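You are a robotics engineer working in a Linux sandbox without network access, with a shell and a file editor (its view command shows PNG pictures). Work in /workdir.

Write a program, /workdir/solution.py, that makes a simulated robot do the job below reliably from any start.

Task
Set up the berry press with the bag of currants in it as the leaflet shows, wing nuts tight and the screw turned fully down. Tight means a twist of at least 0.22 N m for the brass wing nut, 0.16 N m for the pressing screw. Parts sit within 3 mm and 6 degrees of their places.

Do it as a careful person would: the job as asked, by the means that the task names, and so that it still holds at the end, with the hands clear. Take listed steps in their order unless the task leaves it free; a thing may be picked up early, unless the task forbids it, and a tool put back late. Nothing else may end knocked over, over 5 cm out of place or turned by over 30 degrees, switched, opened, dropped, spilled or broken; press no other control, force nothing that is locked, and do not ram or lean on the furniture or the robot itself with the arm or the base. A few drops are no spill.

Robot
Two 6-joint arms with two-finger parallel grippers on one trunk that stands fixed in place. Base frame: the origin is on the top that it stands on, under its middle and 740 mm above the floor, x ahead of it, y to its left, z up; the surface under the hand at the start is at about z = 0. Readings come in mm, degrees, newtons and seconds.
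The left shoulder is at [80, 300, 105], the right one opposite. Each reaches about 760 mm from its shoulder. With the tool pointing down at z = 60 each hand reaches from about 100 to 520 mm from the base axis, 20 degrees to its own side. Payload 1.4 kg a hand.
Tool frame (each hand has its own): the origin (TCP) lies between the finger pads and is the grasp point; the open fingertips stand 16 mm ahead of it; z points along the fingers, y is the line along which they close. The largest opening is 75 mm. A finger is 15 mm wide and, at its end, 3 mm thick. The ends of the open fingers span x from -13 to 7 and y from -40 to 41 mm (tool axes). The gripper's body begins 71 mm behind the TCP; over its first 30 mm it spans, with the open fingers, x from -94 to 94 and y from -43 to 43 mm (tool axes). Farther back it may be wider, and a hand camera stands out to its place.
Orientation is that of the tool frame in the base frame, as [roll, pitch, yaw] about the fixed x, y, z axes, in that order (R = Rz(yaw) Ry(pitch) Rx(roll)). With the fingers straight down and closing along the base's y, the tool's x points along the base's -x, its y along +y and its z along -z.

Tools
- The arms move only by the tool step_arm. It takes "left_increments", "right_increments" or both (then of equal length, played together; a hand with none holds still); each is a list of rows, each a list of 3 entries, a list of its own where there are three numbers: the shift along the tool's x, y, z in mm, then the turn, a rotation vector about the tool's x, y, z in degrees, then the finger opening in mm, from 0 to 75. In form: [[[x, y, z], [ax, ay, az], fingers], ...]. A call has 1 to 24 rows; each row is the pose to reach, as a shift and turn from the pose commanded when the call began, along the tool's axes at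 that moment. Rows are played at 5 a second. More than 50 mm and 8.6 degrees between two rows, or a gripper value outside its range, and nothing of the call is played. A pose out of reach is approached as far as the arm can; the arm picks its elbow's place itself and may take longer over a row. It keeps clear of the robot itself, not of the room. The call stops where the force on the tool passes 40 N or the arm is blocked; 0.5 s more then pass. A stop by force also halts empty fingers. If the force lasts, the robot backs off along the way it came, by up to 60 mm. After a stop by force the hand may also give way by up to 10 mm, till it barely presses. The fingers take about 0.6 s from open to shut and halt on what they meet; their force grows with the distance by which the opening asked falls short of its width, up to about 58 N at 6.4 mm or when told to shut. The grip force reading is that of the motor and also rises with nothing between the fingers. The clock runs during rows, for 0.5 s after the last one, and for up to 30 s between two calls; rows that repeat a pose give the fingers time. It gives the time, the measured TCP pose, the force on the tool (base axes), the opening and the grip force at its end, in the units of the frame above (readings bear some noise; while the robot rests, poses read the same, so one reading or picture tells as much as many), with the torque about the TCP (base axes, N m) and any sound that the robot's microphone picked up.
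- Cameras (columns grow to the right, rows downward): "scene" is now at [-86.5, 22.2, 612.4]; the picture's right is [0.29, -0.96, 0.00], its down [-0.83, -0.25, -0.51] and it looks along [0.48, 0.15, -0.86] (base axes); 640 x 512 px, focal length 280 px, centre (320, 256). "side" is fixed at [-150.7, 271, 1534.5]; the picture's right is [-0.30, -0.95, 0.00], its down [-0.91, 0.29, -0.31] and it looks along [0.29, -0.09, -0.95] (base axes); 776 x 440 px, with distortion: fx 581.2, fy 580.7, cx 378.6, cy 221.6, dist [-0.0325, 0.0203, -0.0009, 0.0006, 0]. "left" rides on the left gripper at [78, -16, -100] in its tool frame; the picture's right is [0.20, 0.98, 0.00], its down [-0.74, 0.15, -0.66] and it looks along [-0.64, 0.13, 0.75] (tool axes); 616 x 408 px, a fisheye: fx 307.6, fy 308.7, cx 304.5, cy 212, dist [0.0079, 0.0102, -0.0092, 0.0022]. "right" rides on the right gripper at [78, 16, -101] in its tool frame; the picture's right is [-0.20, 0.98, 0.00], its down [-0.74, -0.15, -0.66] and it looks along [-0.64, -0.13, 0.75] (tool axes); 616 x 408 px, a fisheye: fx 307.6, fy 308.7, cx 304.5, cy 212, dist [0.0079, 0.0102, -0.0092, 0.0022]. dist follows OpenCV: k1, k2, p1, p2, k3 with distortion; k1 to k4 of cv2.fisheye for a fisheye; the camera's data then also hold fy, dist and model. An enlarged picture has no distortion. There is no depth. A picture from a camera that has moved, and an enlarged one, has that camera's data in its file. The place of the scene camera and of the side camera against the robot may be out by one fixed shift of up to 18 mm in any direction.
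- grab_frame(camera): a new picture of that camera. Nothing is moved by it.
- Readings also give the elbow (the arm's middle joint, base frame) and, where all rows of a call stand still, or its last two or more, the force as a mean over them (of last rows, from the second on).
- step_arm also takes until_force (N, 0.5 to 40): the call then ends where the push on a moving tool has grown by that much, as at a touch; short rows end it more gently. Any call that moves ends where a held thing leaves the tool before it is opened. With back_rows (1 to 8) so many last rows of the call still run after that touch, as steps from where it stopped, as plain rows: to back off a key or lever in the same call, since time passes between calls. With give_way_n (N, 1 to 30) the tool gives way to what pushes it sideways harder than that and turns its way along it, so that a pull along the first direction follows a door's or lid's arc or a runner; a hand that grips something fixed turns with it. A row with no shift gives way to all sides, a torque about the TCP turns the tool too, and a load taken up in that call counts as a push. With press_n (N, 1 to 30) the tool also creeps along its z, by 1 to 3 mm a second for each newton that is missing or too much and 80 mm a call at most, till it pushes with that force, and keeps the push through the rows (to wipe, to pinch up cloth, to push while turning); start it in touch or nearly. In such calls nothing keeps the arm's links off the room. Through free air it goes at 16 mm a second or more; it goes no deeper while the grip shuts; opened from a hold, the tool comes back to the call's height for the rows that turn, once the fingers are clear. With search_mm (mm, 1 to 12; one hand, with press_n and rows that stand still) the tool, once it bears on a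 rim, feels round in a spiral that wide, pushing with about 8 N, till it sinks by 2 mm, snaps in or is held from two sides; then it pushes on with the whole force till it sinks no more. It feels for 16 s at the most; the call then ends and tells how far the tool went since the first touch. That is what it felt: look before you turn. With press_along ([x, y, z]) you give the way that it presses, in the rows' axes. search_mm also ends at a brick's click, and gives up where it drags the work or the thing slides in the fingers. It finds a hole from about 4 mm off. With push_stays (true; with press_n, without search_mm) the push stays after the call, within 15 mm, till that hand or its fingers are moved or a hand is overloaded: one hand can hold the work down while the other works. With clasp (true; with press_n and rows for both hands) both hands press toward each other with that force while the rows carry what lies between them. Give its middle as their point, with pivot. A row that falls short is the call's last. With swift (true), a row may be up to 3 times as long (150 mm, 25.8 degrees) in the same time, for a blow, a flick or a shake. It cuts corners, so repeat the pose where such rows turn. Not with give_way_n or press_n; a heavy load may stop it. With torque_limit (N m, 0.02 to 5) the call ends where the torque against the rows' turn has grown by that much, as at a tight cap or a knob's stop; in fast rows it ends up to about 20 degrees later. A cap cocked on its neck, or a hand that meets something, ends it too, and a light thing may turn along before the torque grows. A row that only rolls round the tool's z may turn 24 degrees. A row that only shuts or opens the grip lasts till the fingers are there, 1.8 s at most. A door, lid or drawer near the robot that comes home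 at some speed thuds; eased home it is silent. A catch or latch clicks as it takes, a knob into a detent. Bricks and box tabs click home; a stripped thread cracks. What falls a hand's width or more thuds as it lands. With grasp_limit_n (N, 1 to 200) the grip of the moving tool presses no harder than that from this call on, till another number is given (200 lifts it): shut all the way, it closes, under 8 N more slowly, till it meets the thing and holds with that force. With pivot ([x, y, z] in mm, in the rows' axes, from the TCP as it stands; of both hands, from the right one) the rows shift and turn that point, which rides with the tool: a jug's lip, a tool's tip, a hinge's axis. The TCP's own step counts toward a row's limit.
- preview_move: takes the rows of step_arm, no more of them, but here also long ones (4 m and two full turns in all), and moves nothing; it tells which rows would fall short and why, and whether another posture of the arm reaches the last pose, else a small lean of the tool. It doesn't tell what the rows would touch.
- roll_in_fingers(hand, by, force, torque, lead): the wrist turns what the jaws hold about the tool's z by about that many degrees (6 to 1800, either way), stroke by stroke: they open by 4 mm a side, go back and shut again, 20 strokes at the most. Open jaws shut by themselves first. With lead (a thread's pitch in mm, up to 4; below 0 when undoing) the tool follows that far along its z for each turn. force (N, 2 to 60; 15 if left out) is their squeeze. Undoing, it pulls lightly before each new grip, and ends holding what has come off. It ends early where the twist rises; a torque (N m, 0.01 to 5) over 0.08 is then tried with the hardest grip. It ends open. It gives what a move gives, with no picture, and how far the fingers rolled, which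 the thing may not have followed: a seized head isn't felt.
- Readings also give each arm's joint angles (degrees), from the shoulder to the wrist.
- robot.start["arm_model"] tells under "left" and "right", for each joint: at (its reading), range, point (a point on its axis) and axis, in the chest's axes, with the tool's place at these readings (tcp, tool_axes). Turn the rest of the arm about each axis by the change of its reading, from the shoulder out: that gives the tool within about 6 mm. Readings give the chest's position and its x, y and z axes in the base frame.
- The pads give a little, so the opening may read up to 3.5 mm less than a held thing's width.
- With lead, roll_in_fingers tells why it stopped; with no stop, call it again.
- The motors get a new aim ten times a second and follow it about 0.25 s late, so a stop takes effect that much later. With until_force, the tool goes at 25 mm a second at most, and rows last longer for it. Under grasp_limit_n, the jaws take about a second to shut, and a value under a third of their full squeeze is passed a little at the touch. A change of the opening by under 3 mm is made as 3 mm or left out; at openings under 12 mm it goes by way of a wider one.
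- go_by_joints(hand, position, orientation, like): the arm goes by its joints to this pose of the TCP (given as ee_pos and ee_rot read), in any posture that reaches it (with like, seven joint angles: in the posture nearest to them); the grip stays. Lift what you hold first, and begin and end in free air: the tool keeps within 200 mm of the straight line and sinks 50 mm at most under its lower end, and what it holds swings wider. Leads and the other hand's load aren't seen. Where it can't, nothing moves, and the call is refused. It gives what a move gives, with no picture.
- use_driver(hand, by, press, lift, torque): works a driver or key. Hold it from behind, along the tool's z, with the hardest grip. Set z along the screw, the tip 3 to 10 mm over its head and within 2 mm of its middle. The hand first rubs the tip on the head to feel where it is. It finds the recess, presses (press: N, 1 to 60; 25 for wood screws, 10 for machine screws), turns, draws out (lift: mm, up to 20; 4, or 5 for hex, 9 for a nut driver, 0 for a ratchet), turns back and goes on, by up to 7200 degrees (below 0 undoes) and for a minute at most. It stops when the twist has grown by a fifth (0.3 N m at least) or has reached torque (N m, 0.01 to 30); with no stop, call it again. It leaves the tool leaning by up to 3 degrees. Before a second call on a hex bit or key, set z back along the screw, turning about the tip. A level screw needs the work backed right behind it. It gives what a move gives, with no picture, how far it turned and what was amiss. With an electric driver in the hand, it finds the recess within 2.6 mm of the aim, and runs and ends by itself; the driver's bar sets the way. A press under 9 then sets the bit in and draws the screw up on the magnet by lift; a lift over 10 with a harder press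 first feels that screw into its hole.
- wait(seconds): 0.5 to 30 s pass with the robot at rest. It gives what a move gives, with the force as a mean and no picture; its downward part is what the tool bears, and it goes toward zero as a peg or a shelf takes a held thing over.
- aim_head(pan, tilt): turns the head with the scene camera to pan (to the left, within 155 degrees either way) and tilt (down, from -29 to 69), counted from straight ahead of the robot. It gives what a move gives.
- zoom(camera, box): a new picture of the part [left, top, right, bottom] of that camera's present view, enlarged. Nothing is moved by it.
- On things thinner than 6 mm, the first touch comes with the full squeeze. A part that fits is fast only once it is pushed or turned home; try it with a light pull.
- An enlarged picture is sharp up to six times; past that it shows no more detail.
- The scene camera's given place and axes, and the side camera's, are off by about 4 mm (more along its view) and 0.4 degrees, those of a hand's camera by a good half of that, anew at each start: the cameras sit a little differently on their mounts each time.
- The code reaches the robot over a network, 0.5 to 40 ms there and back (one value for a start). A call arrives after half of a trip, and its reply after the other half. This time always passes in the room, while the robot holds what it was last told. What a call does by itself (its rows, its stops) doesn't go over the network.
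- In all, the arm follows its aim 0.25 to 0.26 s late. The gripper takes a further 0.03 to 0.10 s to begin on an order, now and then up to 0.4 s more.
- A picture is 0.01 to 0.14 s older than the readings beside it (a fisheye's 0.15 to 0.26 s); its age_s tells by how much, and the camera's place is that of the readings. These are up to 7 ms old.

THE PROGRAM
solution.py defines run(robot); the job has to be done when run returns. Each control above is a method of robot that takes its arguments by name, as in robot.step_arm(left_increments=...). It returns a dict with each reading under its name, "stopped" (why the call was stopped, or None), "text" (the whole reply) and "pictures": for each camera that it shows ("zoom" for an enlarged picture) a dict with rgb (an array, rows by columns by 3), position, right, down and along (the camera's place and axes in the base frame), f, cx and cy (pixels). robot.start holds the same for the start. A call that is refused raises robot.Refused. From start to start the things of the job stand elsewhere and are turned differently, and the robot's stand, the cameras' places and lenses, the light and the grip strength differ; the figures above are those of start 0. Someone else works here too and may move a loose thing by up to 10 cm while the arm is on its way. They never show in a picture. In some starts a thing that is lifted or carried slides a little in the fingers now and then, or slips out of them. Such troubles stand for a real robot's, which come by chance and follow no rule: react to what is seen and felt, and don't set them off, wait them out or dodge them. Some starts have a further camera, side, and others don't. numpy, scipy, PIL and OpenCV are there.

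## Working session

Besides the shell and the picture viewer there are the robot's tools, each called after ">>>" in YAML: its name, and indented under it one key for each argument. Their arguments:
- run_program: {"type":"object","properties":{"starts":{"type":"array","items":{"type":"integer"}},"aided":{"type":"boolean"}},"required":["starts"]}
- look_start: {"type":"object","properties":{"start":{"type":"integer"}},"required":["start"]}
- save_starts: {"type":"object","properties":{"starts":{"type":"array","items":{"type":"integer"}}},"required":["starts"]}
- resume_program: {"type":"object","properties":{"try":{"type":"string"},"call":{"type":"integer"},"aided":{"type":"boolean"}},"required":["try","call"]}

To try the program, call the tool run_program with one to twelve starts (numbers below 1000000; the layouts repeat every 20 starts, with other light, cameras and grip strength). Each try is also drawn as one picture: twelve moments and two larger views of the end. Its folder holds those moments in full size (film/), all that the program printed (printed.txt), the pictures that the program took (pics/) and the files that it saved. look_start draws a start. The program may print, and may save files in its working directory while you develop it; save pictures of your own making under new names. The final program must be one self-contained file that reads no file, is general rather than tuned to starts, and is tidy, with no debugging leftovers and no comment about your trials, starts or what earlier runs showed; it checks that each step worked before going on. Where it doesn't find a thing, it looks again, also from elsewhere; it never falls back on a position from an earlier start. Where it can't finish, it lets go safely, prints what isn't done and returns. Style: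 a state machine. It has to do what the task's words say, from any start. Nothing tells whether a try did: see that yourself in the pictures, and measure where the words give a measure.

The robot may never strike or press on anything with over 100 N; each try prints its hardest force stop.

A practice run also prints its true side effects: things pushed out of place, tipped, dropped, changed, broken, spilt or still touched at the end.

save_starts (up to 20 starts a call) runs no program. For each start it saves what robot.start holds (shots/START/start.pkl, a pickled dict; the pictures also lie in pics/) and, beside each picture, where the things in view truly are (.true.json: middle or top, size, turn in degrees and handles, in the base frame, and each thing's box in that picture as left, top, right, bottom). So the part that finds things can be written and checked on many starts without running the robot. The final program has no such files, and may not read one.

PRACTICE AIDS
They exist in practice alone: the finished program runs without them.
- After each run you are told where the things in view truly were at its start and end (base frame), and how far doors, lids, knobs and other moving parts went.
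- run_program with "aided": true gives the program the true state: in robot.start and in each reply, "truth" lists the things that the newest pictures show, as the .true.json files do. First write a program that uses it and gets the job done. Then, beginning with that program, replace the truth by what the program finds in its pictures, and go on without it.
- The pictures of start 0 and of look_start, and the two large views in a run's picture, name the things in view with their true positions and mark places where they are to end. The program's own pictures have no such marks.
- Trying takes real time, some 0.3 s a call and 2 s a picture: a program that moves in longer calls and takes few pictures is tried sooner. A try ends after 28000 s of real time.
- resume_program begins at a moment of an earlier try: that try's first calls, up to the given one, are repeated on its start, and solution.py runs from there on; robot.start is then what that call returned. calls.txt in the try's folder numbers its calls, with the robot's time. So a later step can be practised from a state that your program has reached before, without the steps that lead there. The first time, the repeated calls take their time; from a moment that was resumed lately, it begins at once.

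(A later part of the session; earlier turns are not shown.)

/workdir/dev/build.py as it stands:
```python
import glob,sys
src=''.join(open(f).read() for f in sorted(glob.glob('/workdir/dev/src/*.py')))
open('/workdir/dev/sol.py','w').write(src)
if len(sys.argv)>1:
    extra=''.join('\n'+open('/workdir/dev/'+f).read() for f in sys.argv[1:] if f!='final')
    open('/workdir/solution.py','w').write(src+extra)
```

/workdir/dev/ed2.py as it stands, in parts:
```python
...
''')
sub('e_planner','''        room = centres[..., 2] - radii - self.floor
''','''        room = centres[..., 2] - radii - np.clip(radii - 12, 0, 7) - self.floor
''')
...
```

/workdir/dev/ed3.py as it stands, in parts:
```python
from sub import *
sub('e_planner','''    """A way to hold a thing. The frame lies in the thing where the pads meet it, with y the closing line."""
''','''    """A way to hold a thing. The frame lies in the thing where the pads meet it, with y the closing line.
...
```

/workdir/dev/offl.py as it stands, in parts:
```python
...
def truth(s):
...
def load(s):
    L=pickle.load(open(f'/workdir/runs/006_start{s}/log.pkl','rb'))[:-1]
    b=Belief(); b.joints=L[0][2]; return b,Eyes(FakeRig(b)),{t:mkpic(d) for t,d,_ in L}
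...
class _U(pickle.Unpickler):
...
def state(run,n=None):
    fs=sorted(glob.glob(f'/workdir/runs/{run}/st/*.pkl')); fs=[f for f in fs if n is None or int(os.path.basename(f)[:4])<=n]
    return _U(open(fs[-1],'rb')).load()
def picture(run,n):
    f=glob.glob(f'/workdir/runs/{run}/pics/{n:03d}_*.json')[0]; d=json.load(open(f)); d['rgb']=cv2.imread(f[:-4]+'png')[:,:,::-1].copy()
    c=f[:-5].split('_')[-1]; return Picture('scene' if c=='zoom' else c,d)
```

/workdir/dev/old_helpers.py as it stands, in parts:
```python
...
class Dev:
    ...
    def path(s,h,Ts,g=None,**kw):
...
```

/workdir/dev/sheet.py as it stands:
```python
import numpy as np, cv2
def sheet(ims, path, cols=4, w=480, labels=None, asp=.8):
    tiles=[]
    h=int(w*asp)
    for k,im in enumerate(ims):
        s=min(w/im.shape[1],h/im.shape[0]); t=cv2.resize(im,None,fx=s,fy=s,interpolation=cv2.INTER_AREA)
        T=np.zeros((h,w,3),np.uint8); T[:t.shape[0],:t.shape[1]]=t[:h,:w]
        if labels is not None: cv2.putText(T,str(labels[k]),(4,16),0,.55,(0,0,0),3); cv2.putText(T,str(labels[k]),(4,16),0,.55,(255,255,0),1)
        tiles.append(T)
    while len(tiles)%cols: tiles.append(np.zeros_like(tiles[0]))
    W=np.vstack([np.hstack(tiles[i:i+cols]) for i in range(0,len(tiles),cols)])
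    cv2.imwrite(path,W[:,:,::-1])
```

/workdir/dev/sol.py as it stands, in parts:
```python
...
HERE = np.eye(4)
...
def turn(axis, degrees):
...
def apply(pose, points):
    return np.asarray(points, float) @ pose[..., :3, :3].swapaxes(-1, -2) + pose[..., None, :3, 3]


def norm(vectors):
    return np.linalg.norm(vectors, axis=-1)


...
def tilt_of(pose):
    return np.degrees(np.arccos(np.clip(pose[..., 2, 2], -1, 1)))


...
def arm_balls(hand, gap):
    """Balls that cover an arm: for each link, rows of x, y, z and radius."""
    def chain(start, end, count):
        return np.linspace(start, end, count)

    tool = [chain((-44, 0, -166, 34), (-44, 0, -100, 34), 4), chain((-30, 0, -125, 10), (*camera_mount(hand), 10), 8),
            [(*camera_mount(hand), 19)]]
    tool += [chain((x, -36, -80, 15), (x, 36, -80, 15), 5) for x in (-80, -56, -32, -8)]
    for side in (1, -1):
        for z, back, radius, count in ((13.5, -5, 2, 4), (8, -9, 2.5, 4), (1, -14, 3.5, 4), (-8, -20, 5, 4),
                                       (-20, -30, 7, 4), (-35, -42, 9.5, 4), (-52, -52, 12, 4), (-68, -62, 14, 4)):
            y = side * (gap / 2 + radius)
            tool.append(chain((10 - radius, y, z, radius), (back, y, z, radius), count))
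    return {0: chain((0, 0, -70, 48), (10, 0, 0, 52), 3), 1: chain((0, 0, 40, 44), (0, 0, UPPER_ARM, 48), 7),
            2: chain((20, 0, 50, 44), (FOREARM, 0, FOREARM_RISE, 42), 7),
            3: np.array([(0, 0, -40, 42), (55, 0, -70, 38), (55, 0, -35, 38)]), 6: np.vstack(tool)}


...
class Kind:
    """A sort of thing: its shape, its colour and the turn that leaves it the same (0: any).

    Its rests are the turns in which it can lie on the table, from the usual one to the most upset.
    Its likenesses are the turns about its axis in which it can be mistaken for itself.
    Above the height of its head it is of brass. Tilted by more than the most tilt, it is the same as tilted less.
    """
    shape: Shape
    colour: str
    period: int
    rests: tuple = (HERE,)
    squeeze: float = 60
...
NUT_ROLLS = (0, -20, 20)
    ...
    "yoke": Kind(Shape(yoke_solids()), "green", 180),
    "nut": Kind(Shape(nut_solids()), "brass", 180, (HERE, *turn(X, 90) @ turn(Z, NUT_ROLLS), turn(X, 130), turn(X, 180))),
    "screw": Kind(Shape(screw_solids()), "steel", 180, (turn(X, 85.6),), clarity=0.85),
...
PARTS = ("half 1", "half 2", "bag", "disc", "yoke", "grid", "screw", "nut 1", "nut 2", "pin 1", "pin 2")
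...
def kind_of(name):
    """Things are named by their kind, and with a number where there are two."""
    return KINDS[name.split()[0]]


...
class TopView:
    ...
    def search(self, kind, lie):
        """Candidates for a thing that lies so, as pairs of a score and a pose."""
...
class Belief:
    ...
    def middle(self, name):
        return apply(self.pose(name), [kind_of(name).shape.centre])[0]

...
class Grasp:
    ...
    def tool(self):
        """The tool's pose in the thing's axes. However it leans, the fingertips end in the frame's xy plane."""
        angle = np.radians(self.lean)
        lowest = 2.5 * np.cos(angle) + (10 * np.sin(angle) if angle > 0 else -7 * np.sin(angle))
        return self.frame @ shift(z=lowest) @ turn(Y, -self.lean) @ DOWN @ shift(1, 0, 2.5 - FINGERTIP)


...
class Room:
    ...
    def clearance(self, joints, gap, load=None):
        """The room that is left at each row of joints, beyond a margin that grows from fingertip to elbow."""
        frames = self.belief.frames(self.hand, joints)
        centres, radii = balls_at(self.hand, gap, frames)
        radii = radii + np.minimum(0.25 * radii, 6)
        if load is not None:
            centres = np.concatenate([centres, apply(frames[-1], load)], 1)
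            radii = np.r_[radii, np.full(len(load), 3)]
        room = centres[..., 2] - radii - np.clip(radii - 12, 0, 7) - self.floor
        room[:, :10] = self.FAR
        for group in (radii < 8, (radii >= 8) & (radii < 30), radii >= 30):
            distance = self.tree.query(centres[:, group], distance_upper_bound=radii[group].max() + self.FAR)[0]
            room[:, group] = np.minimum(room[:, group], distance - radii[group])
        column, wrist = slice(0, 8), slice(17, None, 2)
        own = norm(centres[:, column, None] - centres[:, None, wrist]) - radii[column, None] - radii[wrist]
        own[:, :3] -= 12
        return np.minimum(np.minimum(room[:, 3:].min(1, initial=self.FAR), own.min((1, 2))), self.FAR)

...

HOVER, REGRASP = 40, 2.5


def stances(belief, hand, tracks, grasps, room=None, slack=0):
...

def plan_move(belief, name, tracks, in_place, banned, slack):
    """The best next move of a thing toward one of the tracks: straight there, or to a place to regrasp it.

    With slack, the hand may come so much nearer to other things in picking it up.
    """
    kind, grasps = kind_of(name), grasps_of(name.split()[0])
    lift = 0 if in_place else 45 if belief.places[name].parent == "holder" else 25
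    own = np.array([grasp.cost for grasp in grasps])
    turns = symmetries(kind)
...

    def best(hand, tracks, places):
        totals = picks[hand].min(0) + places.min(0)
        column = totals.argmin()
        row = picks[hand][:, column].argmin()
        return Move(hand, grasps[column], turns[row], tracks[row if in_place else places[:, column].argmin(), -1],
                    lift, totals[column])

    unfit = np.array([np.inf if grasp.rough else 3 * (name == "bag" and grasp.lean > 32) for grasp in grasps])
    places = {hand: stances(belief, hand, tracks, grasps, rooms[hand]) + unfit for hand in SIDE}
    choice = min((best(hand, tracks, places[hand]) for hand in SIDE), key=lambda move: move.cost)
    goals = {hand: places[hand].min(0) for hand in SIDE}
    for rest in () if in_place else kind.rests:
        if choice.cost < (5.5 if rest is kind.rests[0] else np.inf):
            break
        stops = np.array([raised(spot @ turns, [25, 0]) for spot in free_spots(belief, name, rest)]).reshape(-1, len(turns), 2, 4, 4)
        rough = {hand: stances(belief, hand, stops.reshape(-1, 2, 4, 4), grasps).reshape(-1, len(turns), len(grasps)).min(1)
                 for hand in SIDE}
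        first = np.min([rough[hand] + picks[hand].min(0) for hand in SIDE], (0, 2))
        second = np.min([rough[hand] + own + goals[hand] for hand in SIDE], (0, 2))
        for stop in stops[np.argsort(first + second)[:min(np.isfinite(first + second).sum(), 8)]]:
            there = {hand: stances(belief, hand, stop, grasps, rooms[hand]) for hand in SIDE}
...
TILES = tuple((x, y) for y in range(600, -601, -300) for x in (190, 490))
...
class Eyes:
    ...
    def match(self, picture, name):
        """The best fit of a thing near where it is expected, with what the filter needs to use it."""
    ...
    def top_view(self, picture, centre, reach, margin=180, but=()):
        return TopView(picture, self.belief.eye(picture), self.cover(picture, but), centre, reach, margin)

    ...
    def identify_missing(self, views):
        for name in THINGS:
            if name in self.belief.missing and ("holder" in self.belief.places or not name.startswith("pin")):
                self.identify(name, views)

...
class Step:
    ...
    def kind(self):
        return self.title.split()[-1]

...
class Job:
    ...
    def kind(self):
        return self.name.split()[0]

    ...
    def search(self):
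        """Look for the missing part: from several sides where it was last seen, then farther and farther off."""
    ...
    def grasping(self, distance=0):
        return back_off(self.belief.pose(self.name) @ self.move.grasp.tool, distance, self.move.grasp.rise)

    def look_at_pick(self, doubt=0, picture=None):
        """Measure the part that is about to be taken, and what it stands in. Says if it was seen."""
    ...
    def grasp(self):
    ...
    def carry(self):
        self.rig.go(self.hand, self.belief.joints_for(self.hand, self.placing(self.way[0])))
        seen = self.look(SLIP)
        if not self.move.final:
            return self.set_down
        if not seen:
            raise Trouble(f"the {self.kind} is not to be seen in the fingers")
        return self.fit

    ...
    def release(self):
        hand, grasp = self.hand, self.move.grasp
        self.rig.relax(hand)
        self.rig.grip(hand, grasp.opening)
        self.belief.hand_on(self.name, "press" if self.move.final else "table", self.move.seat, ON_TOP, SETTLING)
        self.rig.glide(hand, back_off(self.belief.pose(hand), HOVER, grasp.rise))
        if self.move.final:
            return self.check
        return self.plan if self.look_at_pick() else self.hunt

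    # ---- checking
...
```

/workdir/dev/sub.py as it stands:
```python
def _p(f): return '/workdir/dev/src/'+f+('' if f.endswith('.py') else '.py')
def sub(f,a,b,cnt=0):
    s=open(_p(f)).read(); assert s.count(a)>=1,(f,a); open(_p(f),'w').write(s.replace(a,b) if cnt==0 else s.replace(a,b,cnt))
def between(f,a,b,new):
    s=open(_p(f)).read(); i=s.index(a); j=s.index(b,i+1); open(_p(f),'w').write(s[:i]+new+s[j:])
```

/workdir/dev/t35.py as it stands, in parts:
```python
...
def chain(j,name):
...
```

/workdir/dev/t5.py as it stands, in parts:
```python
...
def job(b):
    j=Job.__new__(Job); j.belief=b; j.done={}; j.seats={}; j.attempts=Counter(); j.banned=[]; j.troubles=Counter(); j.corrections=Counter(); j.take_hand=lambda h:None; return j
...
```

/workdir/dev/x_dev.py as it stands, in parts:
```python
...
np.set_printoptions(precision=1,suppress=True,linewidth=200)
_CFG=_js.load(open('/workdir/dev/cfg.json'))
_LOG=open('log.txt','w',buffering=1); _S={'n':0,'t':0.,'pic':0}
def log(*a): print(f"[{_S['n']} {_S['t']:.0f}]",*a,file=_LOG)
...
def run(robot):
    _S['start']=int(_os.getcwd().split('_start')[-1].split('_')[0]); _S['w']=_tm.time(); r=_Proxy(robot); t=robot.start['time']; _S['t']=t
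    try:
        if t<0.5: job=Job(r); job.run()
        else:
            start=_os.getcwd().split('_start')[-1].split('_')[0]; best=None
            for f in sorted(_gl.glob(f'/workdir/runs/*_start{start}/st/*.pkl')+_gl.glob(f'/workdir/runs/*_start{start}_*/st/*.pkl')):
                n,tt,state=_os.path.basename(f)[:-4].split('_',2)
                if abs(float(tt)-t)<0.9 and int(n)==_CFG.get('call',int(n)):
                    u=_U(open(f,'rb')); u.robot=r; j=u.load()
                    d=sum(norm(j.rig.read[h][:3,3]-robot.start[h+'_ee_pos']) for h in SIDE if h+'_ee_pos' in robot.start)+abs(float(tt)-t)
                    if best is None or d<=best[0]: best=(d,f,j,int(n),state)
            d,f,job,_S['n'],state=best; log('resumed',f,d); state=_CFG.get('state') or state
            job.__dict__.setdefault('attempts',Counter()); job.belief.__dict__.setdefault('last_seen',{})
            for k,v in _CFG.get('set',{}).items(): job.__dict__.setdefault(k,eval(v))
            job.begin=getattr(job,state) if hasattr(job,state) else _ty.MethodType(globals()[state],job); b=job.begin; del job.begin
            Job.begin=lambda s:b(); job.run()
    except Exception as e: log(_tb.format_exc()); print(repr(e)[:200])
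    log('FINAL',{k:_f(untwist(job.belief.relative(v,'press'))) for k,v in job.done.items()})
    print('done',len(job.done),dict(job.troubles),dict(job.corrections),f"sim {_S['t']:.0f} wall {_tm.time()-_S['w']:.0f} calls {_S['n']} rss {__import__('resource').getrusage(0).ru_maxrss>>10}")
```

```bash
cd /workdir/dev; cat > ed4.py <<'E'
from sub import *
sub('e_planner','''    unfit = np.array([np.inf if grasp.rough else 3 * (name == "bag" and grasp.lean > 32) for grasp in grasps])
''','''    unfit = np.array([unfitness(name, grasp) for grasp in grasps])
''')
sub('e_planner','''def plan_move(belief,''','''def unfitness(name, grasp):
    """How ill a grasp serves to fit a part: the bag can hide the basket, and a nut has to be seen from straight above."""
    if grasp.rough:
        return np.inf
    if name.startswith("nut") and not grasp.rise:
        return (np.degrees(np.arccos(-grasp.tool[2, :3] @ SIGHT)) / 11) ** 2
    return 3 * (name == "bag" and grasp.lean > 32)


def plan_move(belief,''')
sub('e_planner','''HOVER, REGRASP = 40, 2.5
''','''HOVER, REGRASP = 40, 2.5
SIGHT = np.array([-0.57, 0, 0.82])
''')
E
python3 ed4.py; python3 - <<'E'
s=open('/workdir/dev/x_dev.py').read()
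s=s.replace("job.belief.__dict__.setdefault('last_seen',{})","job.belief.__dict__.setdefault('last_seen',{}); job.eyes.__dict__.setdefault('doubtful',set())")
s=s.replace('"shove"','"shove"')
open('/workdir/dev/x_dev.py','w').write(s)
import json
c=json.load(open('/workdir/dev/cfg.json')); c['states']+=['set_down']; json.dump(c,open('/workdir/dev/cfg.json','w'))
E
python3 build.py x_dev.py; export OMP_NUM_THREADS=1; python3 t35.py '038/50:469:nut 1' '038/50:494:nut 1' '038/50:529:nut 1' '038/53:573:nut 1' '038/53:604:nut 1' '038/53:620:nut 1' '038/55:488:nut 1' '038/55:509:nut 1'; (python3 t5.py all 0 1 2 3 4 5 6 7 8 9 > t5a.txt 2>&1 &  python3 t5.py all 10 11 12 13 14 15 16 17 18 19 > t5b.txt 2>&1; wait); cat t5a.txt t5b.txt | cut -c1-230
```

```text
038/50:469:nut 1 r32w22(21)^80>130>r32w42(10)^98>90>l48w43(5)^256 12
038/50:494:nut 1 r-16w39(20)^102>90>l-32w39(75)^230 8
038/50:529:nut 1 r32w39(14)^93>90>l-16w39(102)^226 9
038/53:573:nut 1 r44w39(11)^231 5
038/53:604:nut 1 r32w31(21)^166>130>r16w42(10)^61>90>l48w43(5)^235 10
038/53:620:nut 1 l32w39(12)^142>90>l48w43(5)^259 3
038/55:488:nut 1 r44w39(8)^230 3
038/55:509:nut 1 r-16w39(101)^227 3
0 gr:l8w57z7(2.4) ha:l24(2.5) ha:l24(1.5) pi:l40(2.0) pi:l48(3.4) ba:l24(1.0) di:l16(0.7) yo:r40(4.0) nu:l32(3.6)/l120 nu:r32(3.0)/l120 sc:r32w13z43(5.6)/l0 19
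1 gr:l16w57z7(2.3) ha:l24(1.3) ha:r24(1.9) pi:r24(1.4) pi:r32(1.7) ba:r24(1.1) di:r16(0.8) yo:r24(2.7) nu:l24(2.3)/l120 nu:r-12(5.7)>r32(2.0)/r120 sc:r0w13z43(8.8)>l40w13z43(5.2)/r0 23
2 gr:l32w28z7(4.4) ha:l16(1.2) ha:l16(4.3)>l24(1.3) pi:l32(1.4) pi:l24(1.4) ba:l24(1.0) di:l16(0.7) yo:l40(4.1) nu:l24(2.7)/l120 nu:r40(2.7)/l120 sc:r0w13z43(9.5)>l32w13z43(6.1)/l0 16
3 gr:l8w57z7(2.7) ha:l16(1.0) ha:l24(1.7) pi:r32(1.8) pi:l56(4.6) ba:l24(1.2) di:l24(1.0) yo:r32(2.2) nu:l24(1.8)/l120 nu:r32(2.1)/r120 sc:r0w12z77(7.1)>l24w13z43(3.2)/l0 15
4 gr:l32w28z7(3.8) ha:l16(1.0) ha:l16(4.6)>l24(1.3) pi:l40(1.9) pi:l40(2.7) ba:l24(0.9) di:l16(0.7) yo:l48(6.3) nu:l24(2.1)/l120 nu:l24(2.2)/l128 sc:l16w13z43(3.0)/l0 17
5 gr:l16w57z7(2.7) ha:r24(1.2) ha:l8(5.5)>r40(2.5) pi:r24(1.3) pi:r32(2.4) ba:l32(1.3) di:l24(1.0) yo:r32(2.6) nu:r32(3.1)/l120 nu:r24(1.7)/r120 sc:r24w13z43(3.1)/r0 15
6 gr:l8w57z7(2.5) ha:l16(1.4) ha:l0(6.3)>l24(1.4) pi:l24(1.2) pi:l32(1.7) ba:l24(0.9) di:l16(0.7) yo:r40(3.9) nu:l32(3.0)/l120 nu:r40(2.5)/l120 sc:r0w12z77(7.9)>l40w13z43(3.9)/l0 19
7 gr:r16w57z7(2.7) ha:r24(3.1) ha:r24(2.6) pi:r32(1.4) pi:r24(1.4) ba:l16(3.7)>r24(0.9) di:r16(0.8) yo:r40(4.0) nu:r24(1.9)/r120 nu:r24(2.2)/r120 sc:r32w13z43(6.5)/r0 18
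8 gr:l8w57z7(2.4) ha:l16(1.5) ha:l8(6.1)>l24(1.6) pi:l32(1.4) pi:l32(1.6) ba:l24(0.9) di:l16(0.7) yo:l40(3.9) nu:l24(2.7)/l120 nu:l24(2.7)/l120 sc:l40w13z43(8.9)/l0 16
9 gr:l8w57z7(2.2) ha:l24(1.5) ha:r32(2.3) pi:r32(1.8) pi:l56(4.6) ba:l24(1.2) di:r24(1.0) yo:r32(2.5) nu:l24(1.7)/l120 nu:r32(2.0)/r120 sc:l32w13z43(3.3)/l0 11
10 gr:l8w28z7(2.9) ha:r24(1.2) ha:l16(5.2)>l40(2.2) pi:r24(1.3) pi:r32(2.4) ba:l32(1.3) di:l24(1.0) yo:r32(2.6) nu:r32(2.1)/l120 nu:r24(2.3)/r120 sc:r32w24z71(6.3)/r0 18
11 gr:l8w57z7(2.6) ha:l16(1.0) ha:l8(4.7)>l32(1.7) pi:r24(1.4) pi:r32(2.4) ba:l24(1.2) di:r24(1.0) yo:r24(2.4) nu:r32(2.6)/l120 nu:r24(2.0)/r120 sc:r0w13z43(7.0)>r40w13z43(3.8)/l0 18
12 gr:l8w57z7(2.3) ha:l24(1.5) ha:r32(2.5) pi:r32(1.8) pi:r40(3.2) ba:l24(1.2) di:l24(1.0) yo:r32(2.6) nu:l24(1.7)/l120 nu:r32(3.0)/r120 sc:r40w13z43(5.1)/l0 12
13 gr:l16w57z7(2.3) ha:r24(1.3) ha:l48(5.3) pi:r24(1.3) pi:r32(4.2) ba:l32(1.3) di:l24(2.0) yo:r32(3.2) nu:r32(1.9)/l120 nu:r24(2.1)/r120 sc:r24w13z43(3.0)/r0 11
14 gr:l8w57z7(2.5) ha:l24(1.8) ha:l24(1.6) pi:r32(1.6) pi:r40(2.9) ba:l24(1.2) di:r24(1.0) yo:r32(2.4) nu:l24(2.9)/l120 nu:r32(3.0)/r120 sc:l24w13z43(2.9)/l0 14
15 gr:l24w28z7(3.1) ha:r40(2.0) ha:r24(2.7) pi:r24(1.2) pi:r32(1.7) ba:r32(1.3) di:r16(0.7) yo:r32(3.0) nu:l32(3.0)/r120 nu:r24(3.0)/r120 sc:r16w12z77(8.1)>r40w13z43(4.0)/r0 17
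16 gr:l16w57z7(2.3) ha:l24(1.3) ha:r40(3.1) pi:r24(1.2) pi:r32(2.2) ba:r32(1.5) di:l24(1.0) yo:r32(2.1) nu:r32(2.4)/l120 nu:r-24(4.7)/r120 sc:r16w13z43(4.3)/r0 12
17 gr:l16w57z7(2.5) ha:l16(1.0) ha:l16(4.6)>l24(1.6) pi:l24(1.4) pi:l32(1.6) ba:l24(0.9) di:l16(0.7) yo:l32(3.3) nu:l24(1.8)/l120 nu:r40(3.3)/l128 sc:r0w12z77(7.0)>l16w13z43(2.9)/l0 18
18 gr:l8w28z7(3.5) ha:l24(4.3) ha:l24(1.3) pi:l32(1.4) pi:l48(3.4) ba:l24(0.9) di:l16(0.7) yo:r48(6.0) nu:l24(3.3)/l120 nu:r40(2.7)/l128 sc:l32w12z77(7.6)>l16w13z43(3.1)/l0 17
19 gr:l16w57z7(2.3) ha:l24(1.6) ha:l32(2.4) pi:r24(1.2) pi:r32(2.2) ba:l32(1.3) di:r24(1.0) yo:r32(3.5) nu:r32(2.0)/l120 nu:r24(3.3)/r120 sc:r24w13z43(3.0)/r0 15
```

```bash
cd /workdir/runs; grep -hE "== approach.*(yoke|nut|grid|screw).* lean (40|44|48|56)" 03[0-8]*/log.txt | sed 's/.*| //' | awk '{print $(NF-13),$(NF-8),$(NF-7),$(NF-6)}' | sort | uniq -c | sort -rn | head; for f in $(grep -lE "== approach.*yoke.* lean 48" 03[0-8]*/log.txt | head -3); do echo $f; grep -A24 -m1 -E "== approach.*yoke.* lean 48" $f | grep step_arm | sed 's/> step_arm//; s/  */ /g' | cut -c1-150 | tail -6; done
```

```text
      1 right lean 40 w21
034_start38/log.txt
[337 398] r 2r 1.0 0.3 -0.3 | -0.1 0.2 -0.0 g52 @ 516.9 -177.2 27.1 F -3.6 -1.3 0.4 M -0.01 0.01 -0.03 gap 51.9 0.1 
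[339 399] r 3r -0.0 0.0 0.0 | 0.0 0.0 0.0 g0 grasp_limit_n=60 @ 516.7 -177.4 27.1 F 1.2 1.3 2.0 M 0.01 0.09 -0.01 gap 32.1 53.0 
[340 401] r 4r -19.2 -1.4 -16.0 | 0.0 0.0 0.0 g0 @ 507.7 -178.9 38.9 F 1.0 0.2 -6.6 M 0.04 -0.03 -0.01 gap 31.2 52.9 
[342 406] r 22r -9.3 278.3 -297.1 | -58.4 -5.8 -51.4 g0 @ 348.2 141.4 221.2 F -0.1 0.5 -3.3 M -0.06 0.00 0.02 gap 31.2 52.7 
[344 408] r 5r 3.4 0.7 10.9 | -0.9 -1.2 1.0 g0 @ 351.7 147.5 210.0 F 2.7 5.4 -1.1 M -0.07 -0.02 0.02 gap 31.2 53.2 
[346 409] r 5r -1.4 0.9 -1.2 | -0.3 -0.5 -0.1 g0 @ 351.2 147.2 209.5 F 2.9 5.6 -1.1 M -0.09 -0.01 -0.04 gap 31.2 53.6 
036_start64/log.txt
[385 448] l 3r 0.0 0.0 0.0 | 0.0 0.0 0.0 g0 grasp_limit_n=60 @ 538.1 -146.8 40.7 F 5.2 -3.5 3.3 M 0.04 0.17 -0.02 gap 32.6 54.4 
[386 449] l 4r -19.3 3.6 -15.5 | 0.0 0.0 0.0 g0 @ 532.3 -140.0 51.7 F -6.6 4.8 -6.0 M -0.03 -0.03 -0.03 gap 31.0 54.3 
[388 454] l 24r 124.9 -41.7 -402.8 | -0.5 1.7 1.5 g0 @ 349.5 209.5 206.1 F 0.9 1.7 1.4 M 0.22 0.07 0.06 gap 31.0 53.5 
[390 456] l 5r -3.0 -0.3 3.6 | 0.4 -0.3 -0.1 g0 @ 351.6 204.5 205.3 F 1.7 1.3 -2.5 M 0.03 -0.02 0.00 gap 31.0 53.9 
[392 458] l 5r -1.9 0.1 -1.6 | -0.2 -0.0 -0.2 g0 @ 350.6 204.7 206.3 F 3.1 0.8 -2.5 M 0.03 -0.04 0.02 gap 31.0 54.0 
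[394 460] l 5r -1.5 0.7 -0.9 | -0.4 -0.1 -0.0 g0 @ 351.0 204.9 208.2 F 3.2 0.3 -3.1 M 0.08 -0.05 -0.01 gap 31.0 53.5 awk: cmd. line:1: (FILENAME=- FNR=2) fatal: attempt to access field -1
```

```bash
cd /workdir/dev; cat > t53.py <<'E'
from offl import *
from offl import _U
# lowest body ball when a grasp or set-down ends, with the force there
import re
rows=[]
for f in sorted(glob.glob('/workdir/runs/03[4-8]*/st/*_grasp.pkl')):
    run=f.split('/')[-3]; n=int(os.path.basename(f)[:4])
    try: j=_U(open(f,'rb')).load()
    except Exception: continue
    T=j.grasping(); B=arm_balls(j.hand,40)[6]; B=B[B[:,3]>=15]; z=apply(T,B[:,:3])[:,2]-B[:,3]
    if z.min()<22:
        L=[l for l in open(f'/workdir/runs/{run}/log.txt') if n<int(re.match(r'\[(\d+)',l).group(1) if l[0]=='[' else 0)<n+14 and 'step_arm' in l]
        k=next((i for i,l in enumerate(L) if 'grasp_limit' in l),len(L)-1)
        m=re.search(r'F (\S+ \S+ \S+) M (\S+ \S+ \S+) gap (\S+)',L[k])
        rows.append((round(z.min(),1),run,n,j.name,j.move.grasp.lean,'tries',k,'F',m.group(1),'M',m.group(2),'gap',m.group(3),B[z.argmin(),0]))
for r in sorted(rows)[:22]: print(*r)
E
python3 t53.py
```

```text
-24.4 035_start49 417 pin 2 32 tries 9 F 0.8 -0.4 0.9 M -0.04 -0.03 0.02 gap 74.7 -80.0
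-12.7 035_start49 330 pin 2 32 tries 8 F -0.5 4.3 1.7 M -0.02 0.05 -0.01 gap 75.1 -80.0
-8.1 035_start49 313 pin 2 32 tries 8 F 0.6 -2.9 -2.4 M 0.02 0.00 0.01 gap 75.1 -80.0
6.4 038_start51 639 pin 2 48 tries 6 F 0.6 1.5 -2.2 M -0.03 -0.05 -0.01 gap 48.3 -80.0
7.4 038_start55 282 pin 1 48 tries 5 F 1.8 -8.3 17.6 M -1.28 -0.23 0.08 gap 13.3 -80.0
7.9 038_start55 142 half 2 40 tries 2 F -1.0 0.9 1.1 M 0.00 0.13 -0.09 gap 5.9 -80.0
8.2 038_start53 183 half 2 24 tries 3 F -2.4 -1.5 -0.2 M -0.05 -0.01 0.00 gap 6.0 -80.0
9.0 034_start41 464 nut 2 48 tries 3 F 1.1 -1.6 0.7 M 0.04 0.04 -0.03 gap 19.8 78.0
9.4 038_start52 191 half 1 40 tries 5 F 0.3 -0.2 2.3 M 0.05 -0.04 -0.05 gap 6.6 -80.0
9.8 036_start67 99 half 2 40 tries 3 F 1.3 -2.5 1.9 M 0.03 0.06 -0.01 gap 6.5 -80.0
10.0 034_start38 332 yoke 48 tries 3 F 1.2 1.3 2.0 M 0.01 0.09 -0.01 gap 32.1 78.0
10.0 036_start64 380 yoke 48 tries 2 F 5.2 -3.5 3.3 M 0.04 0.17 -0.02 gap 32.6 78.0
13.6 035_start47 412 pin 2 44 tries 5 F -3.7 -12.6 28.9 M -3.57 0.78 -0.28 gap 0.0 -80.0
17.9 038_start50 256 pin 1 48 tries 2 F -0.4 0.4 0.3 M 0.01 0.00 0.02 gap 13.4 -80.0
18.9 038_start52 433 pin 1 48 tries 2 F -0.9 0.8 0.5 M -0.03 0.00 0.01 gap 13.3 -80.0
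19.2 038_start54 201 half 1 48 tries 2 F 0.0 -0.6 -0.1 M 0.04 0.07 -0.01 gap 6.7 -80.0
20.8 035_start47 240 half 2 48 tries 2 F -4.3 -0.3 1.2 M -0.02 -0.08 0.02 gap 6.0 -80.0
```

```bash
cd /workdir/dev; cat > ed5.py <<'E'
from sub import *
sub('e_planner','''        room = centres[..., 2] - radii - np.clip(radii - 12, 0, 7) - self.floor
''','''        room = centres[..., 2] - radii - self.floor
''')
sub('a_geometry','''    tool += [chain((x, -36, -80, 15), (x, 36, -80, 15), 5) for x in (-80, -56, -32, -8)]
''','''    tool += [chain((x, -36, -80, 15), (x, 36, -80, 15), 5) for x in (-80, -56, -32, -8)]
    tool.append(chain((-78, -24, -63, 15), (-78, 24, -63, 15), 4))
''')
sub('e_planner','''        return (np.degrees(np.arccos(-grasp.tool[2, :3] @ SIGHT)) / 11) ** 2
''','''        slant = np.degrees(np.arccos(-grasp.tool[2, :3] @ SIGHT))
        return (slant / 11) ** 2 if slant < 40 else np.inf
''')
sub('e_planner','''(5.5 if rest is kind.rests[0] else np.inf)''','''(5.5 if rest is kind.rests[0] else 12)''')
sub('b_shapes','''(HERE, *turn(X, 90) @ turn(Z, NUT_ROLLS), turn(X, 130), turn(X, 180))),''','''(HERE, turn(X, 32), *turn(X, 90) @ turn(Z, NUT_ROLLS), *turn(X, [130, 180]))),''')
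sub('b_shapes','''Its rests are the turns in which it can lie on the table, from the usual one to the most upset.''','''Its rests are the turns in which it can lie or be let go on the table, from the usual one to the most upset.''')
sub('i_job','''        return self.plan if self.look_at_pick() else self.hunt
''','''        usual = abs(tilt_of(self.move.seat) - tilt_of(kind_of(self.name).rests[0])) < 5
        return self.plan if usual and self.look_at_pick() else self.hunt
''')
E
python3 ed5.py; python3 build.py x_dev.py; export OMP_NUM_THREADS=1; python3 t35.py '038/50:469:nut 1' '038/50:494:nut 1' '038/50:529:nut 1' '038/53:573:nut 1' '038/53:604:nut 1' '038/53:620:nut 1' '038/55:488:nut 1' '038/55:509:nut 1' '038/55:280:pin 1' '038/52:433:pin 1' '038/52:191:half 1' '038/55:142:half 2' '038/53:183:half 2'; cp t5a.txt t5a0.txt; cp t5b.txt t5b0.txt; (python3 t5.py all 0 1 2 3 4 5 6 7 8 9 > t5a.txt 2>&1 &  python3 t5.py all 10 11 12 13 14 15 16 17 18 19 > t5b.txt 2>&1; wait); python3 - <<'E'
for a,b in zip(open('t5a0.txt').readlines()+open('t5b0.txt').readlines(),open('t5a.txt').readlines()+open('t5b.txt').readlines()):
    import re
    A,B=a.split()[:-1],b.split()[:-1]; print(A[0],[(x,y) for x,y in zip(A,B) if re.sub(r'\(.*?\)','',x)!=re.sub(r'\(.*?\)','',y)], len(A)-len(B) or '')
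E
```

```text
038/50:469:nut 1 r32w31(19)^80>90>r-16w39(8)^53>32>r32w43(3)^234 15
038/50:494:nut 1 r-16w39(17)^102>90>l-16w39(8)^46>32>r32w43(3)^234 10
038/50:529:nut 1 r32w39(14)^93>90>l-16w39(10)^143>32>r32w43(3)^234 12
038/53:573:nut 1 r44w39(11)^231 4
038/53:604:nut 1 r32w31(21)^166>130>r16w42(10)^61>90>l56w43(5)^271 13
038/53:620:nut 1 l32w39(12)^280>90>l56w43(5)^270 6
038/55:488:nut 1 r44w39(8)^230 1
038/55:509:nut 1 r-16w39(7)^46>32>r24w43(2)^232 3
038/55:280:pin 1 r56w15(7)^244 2
038/52:433:pin 1 l0w15(8)^112>86>l48w15(4)^239 3
038/52:191:half 1 l40w6(6)^251 6
038/55:142:half 2 l48w6(8)^199>0>r16w6(2)^324 8
038/53:183:half 2 l24w6(10)^187>0>r24w6(2)^254 9
0 [('yo:r40(4.0)', 'yo:r48(4.0)')] 
1 [('nu:r-12(5.7)>r32(2.0)/r120', 'nu:l48(3.3)/r120')] 
2 [] 
3 [] 
4 [] 
5 [] 
6 [('sc:r0w12z77(7.9)>l40w13z43(3.9)/l0', 'sc:r0w12z77(9.6)>r32w13z43(5.6)/l0')] 
7 [] 
8 [] 
9 [] 
10 [] 
11 [] 
12 [('sc:r40w13z43(5.1)/l0', 'sc:r0w13z43(6.3)>l24w13z43(2.9)/l0')] 
13 [] 
14 [] 
15 [('sc:r16w12z77(8.1)>r40w13z43(4.0)/r0', 'sc:r-12w13z43(9.8)>r24w13z43(5.7)/r0')] 
16 [] 
17 [] 
18 [] 
19 [] 
```

```bash
cd /workdir/dev; python3 - <<'E'
from sub import *
sub('e_planner','(slant / 11) ** 2 if slant < 40','(slant / 30) ** 2 if slant < 72')
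sub('e_planner','a nut has to be seen from straight above','a nut has to be seen from above')
E
python3 build.py x_dev.py; export OMP_NUM_THREADS=1; python3 t35.py '038/50:469:nut 1' '038/50:494:nut 1' '038/53:573:nut 1' '038/53:620:nut 1' '038/55:488:nut 1' '038/55:509:nut 1'; cat > t54.py <<'E'
from offl import *
# the survey on stored scene pictures: anything true rejected, anything false adopted?
import re
for run in sorted(glob.glob('/workdir/runs/03[468]_start*')):
    run=os.path.basename(run); s=int(run.split('start')[1]); T=truth(s)
    j=state(run,int(sorted(glob.glob(f'/workdir/runs/{run}/st/*_calibrate.pkl'))[0].split('/')[-1][:4])); b=j.belief; e=j.eyes; e.doubtful=set()
    old=set(b.places)
    zs=[int(os.path.basename(f)[:3]) for f in sorted(glob.glob(f'/workdir/runs/{run}/pics/0[0-3]*_zoom.json'))]
    for n in PARTS:
        if n in b.places and b.places[n].parent=='table': del b.places[n]
    views=[e.top_view(picture(run,z),tile,150) for z,tile in zip(zs[4:14],TILES)]
    e.identify_missing(views)
    bad=[n for n in PARTS if n in b.places and b.places[n].parent=='table' and min([norm(apply(P,[kind_of(n).shape.centre])[0,:2]-b.middle(n)[:2]) for k,P in T.items() if k.split()[0]==n.split()[0]] or [999])>25]
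    print(run,'lost',sorted(old-set(b.places)),'new',sorted(set(b.places)-old),'false',bad,'doubtful',sorted(e.doubtful))
E
time python3 t54.py
```

```text
038/50:469:nut 1 r32w31(18)^80>90>r32w39(7)^229 11
038/50:494:nut 1 r-16w39(17)^102>90>l-16w39(8)^46>32>r32w43(3)^234 11
038/53:573:nut 1 r44w39(10)^231 4
038/53:620:nut 1 l-16w39(12)^253>90>r32w39(6)^229 7
038/55:488:nut 1 r32w39(6)^244 1
038/55:509:nut 1 r-16w39(7)^46>32>r24w43(2)^232 3
034_start36 lost [] new [] false [] doubtful ['half 2']
034_start37 lost [] new [] false [] doubtful []
034_start38 lost [] new [] false [] doubtful []
034_start39 lost [] new [] false [] doubtful ['half 2']
034_start40 lost [] new [] false [] doubtful []
034_start41 lost [] new [] false [] doubtful ['grid']
034_start42 lost [] new [] false [] doubtful ['half 2']
034_start43 lost [] new [] false [] doubtful ['half 1', 'half 2']
036_start60 lost [] new [] false [] doubtful ['half 2']
036_start64 lost [] new [] false [] doubtful ['grid', 'half 2']
036_start65 lost [] new [] false [] doubtful ['half 1', 'half 2']
036_start66 lost [] new [] false [] doubtful []
036_start67 lost ['screw'] new [] false [] doubtful ['half 2']
036_start69 lost [] new [] false [] doubtful []
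038_start50 lost [] new [] false [] doubtful []
038_start51 lost [] new [] false [] doubtful ['grid', 'half 1', 'half 2']
038_start52 lost [] new ['screw'] false [] doubtful ['screw']
038_start53 lost [] new [] false [] doubtful ['half 1', 'half 2']
038_start54 lost [] new [] false [] doubtful []
038_start55 lost [] new [] false [] doubtful []
real	2m37.301s
user	2m36.667s
sys	0m1.594s
```

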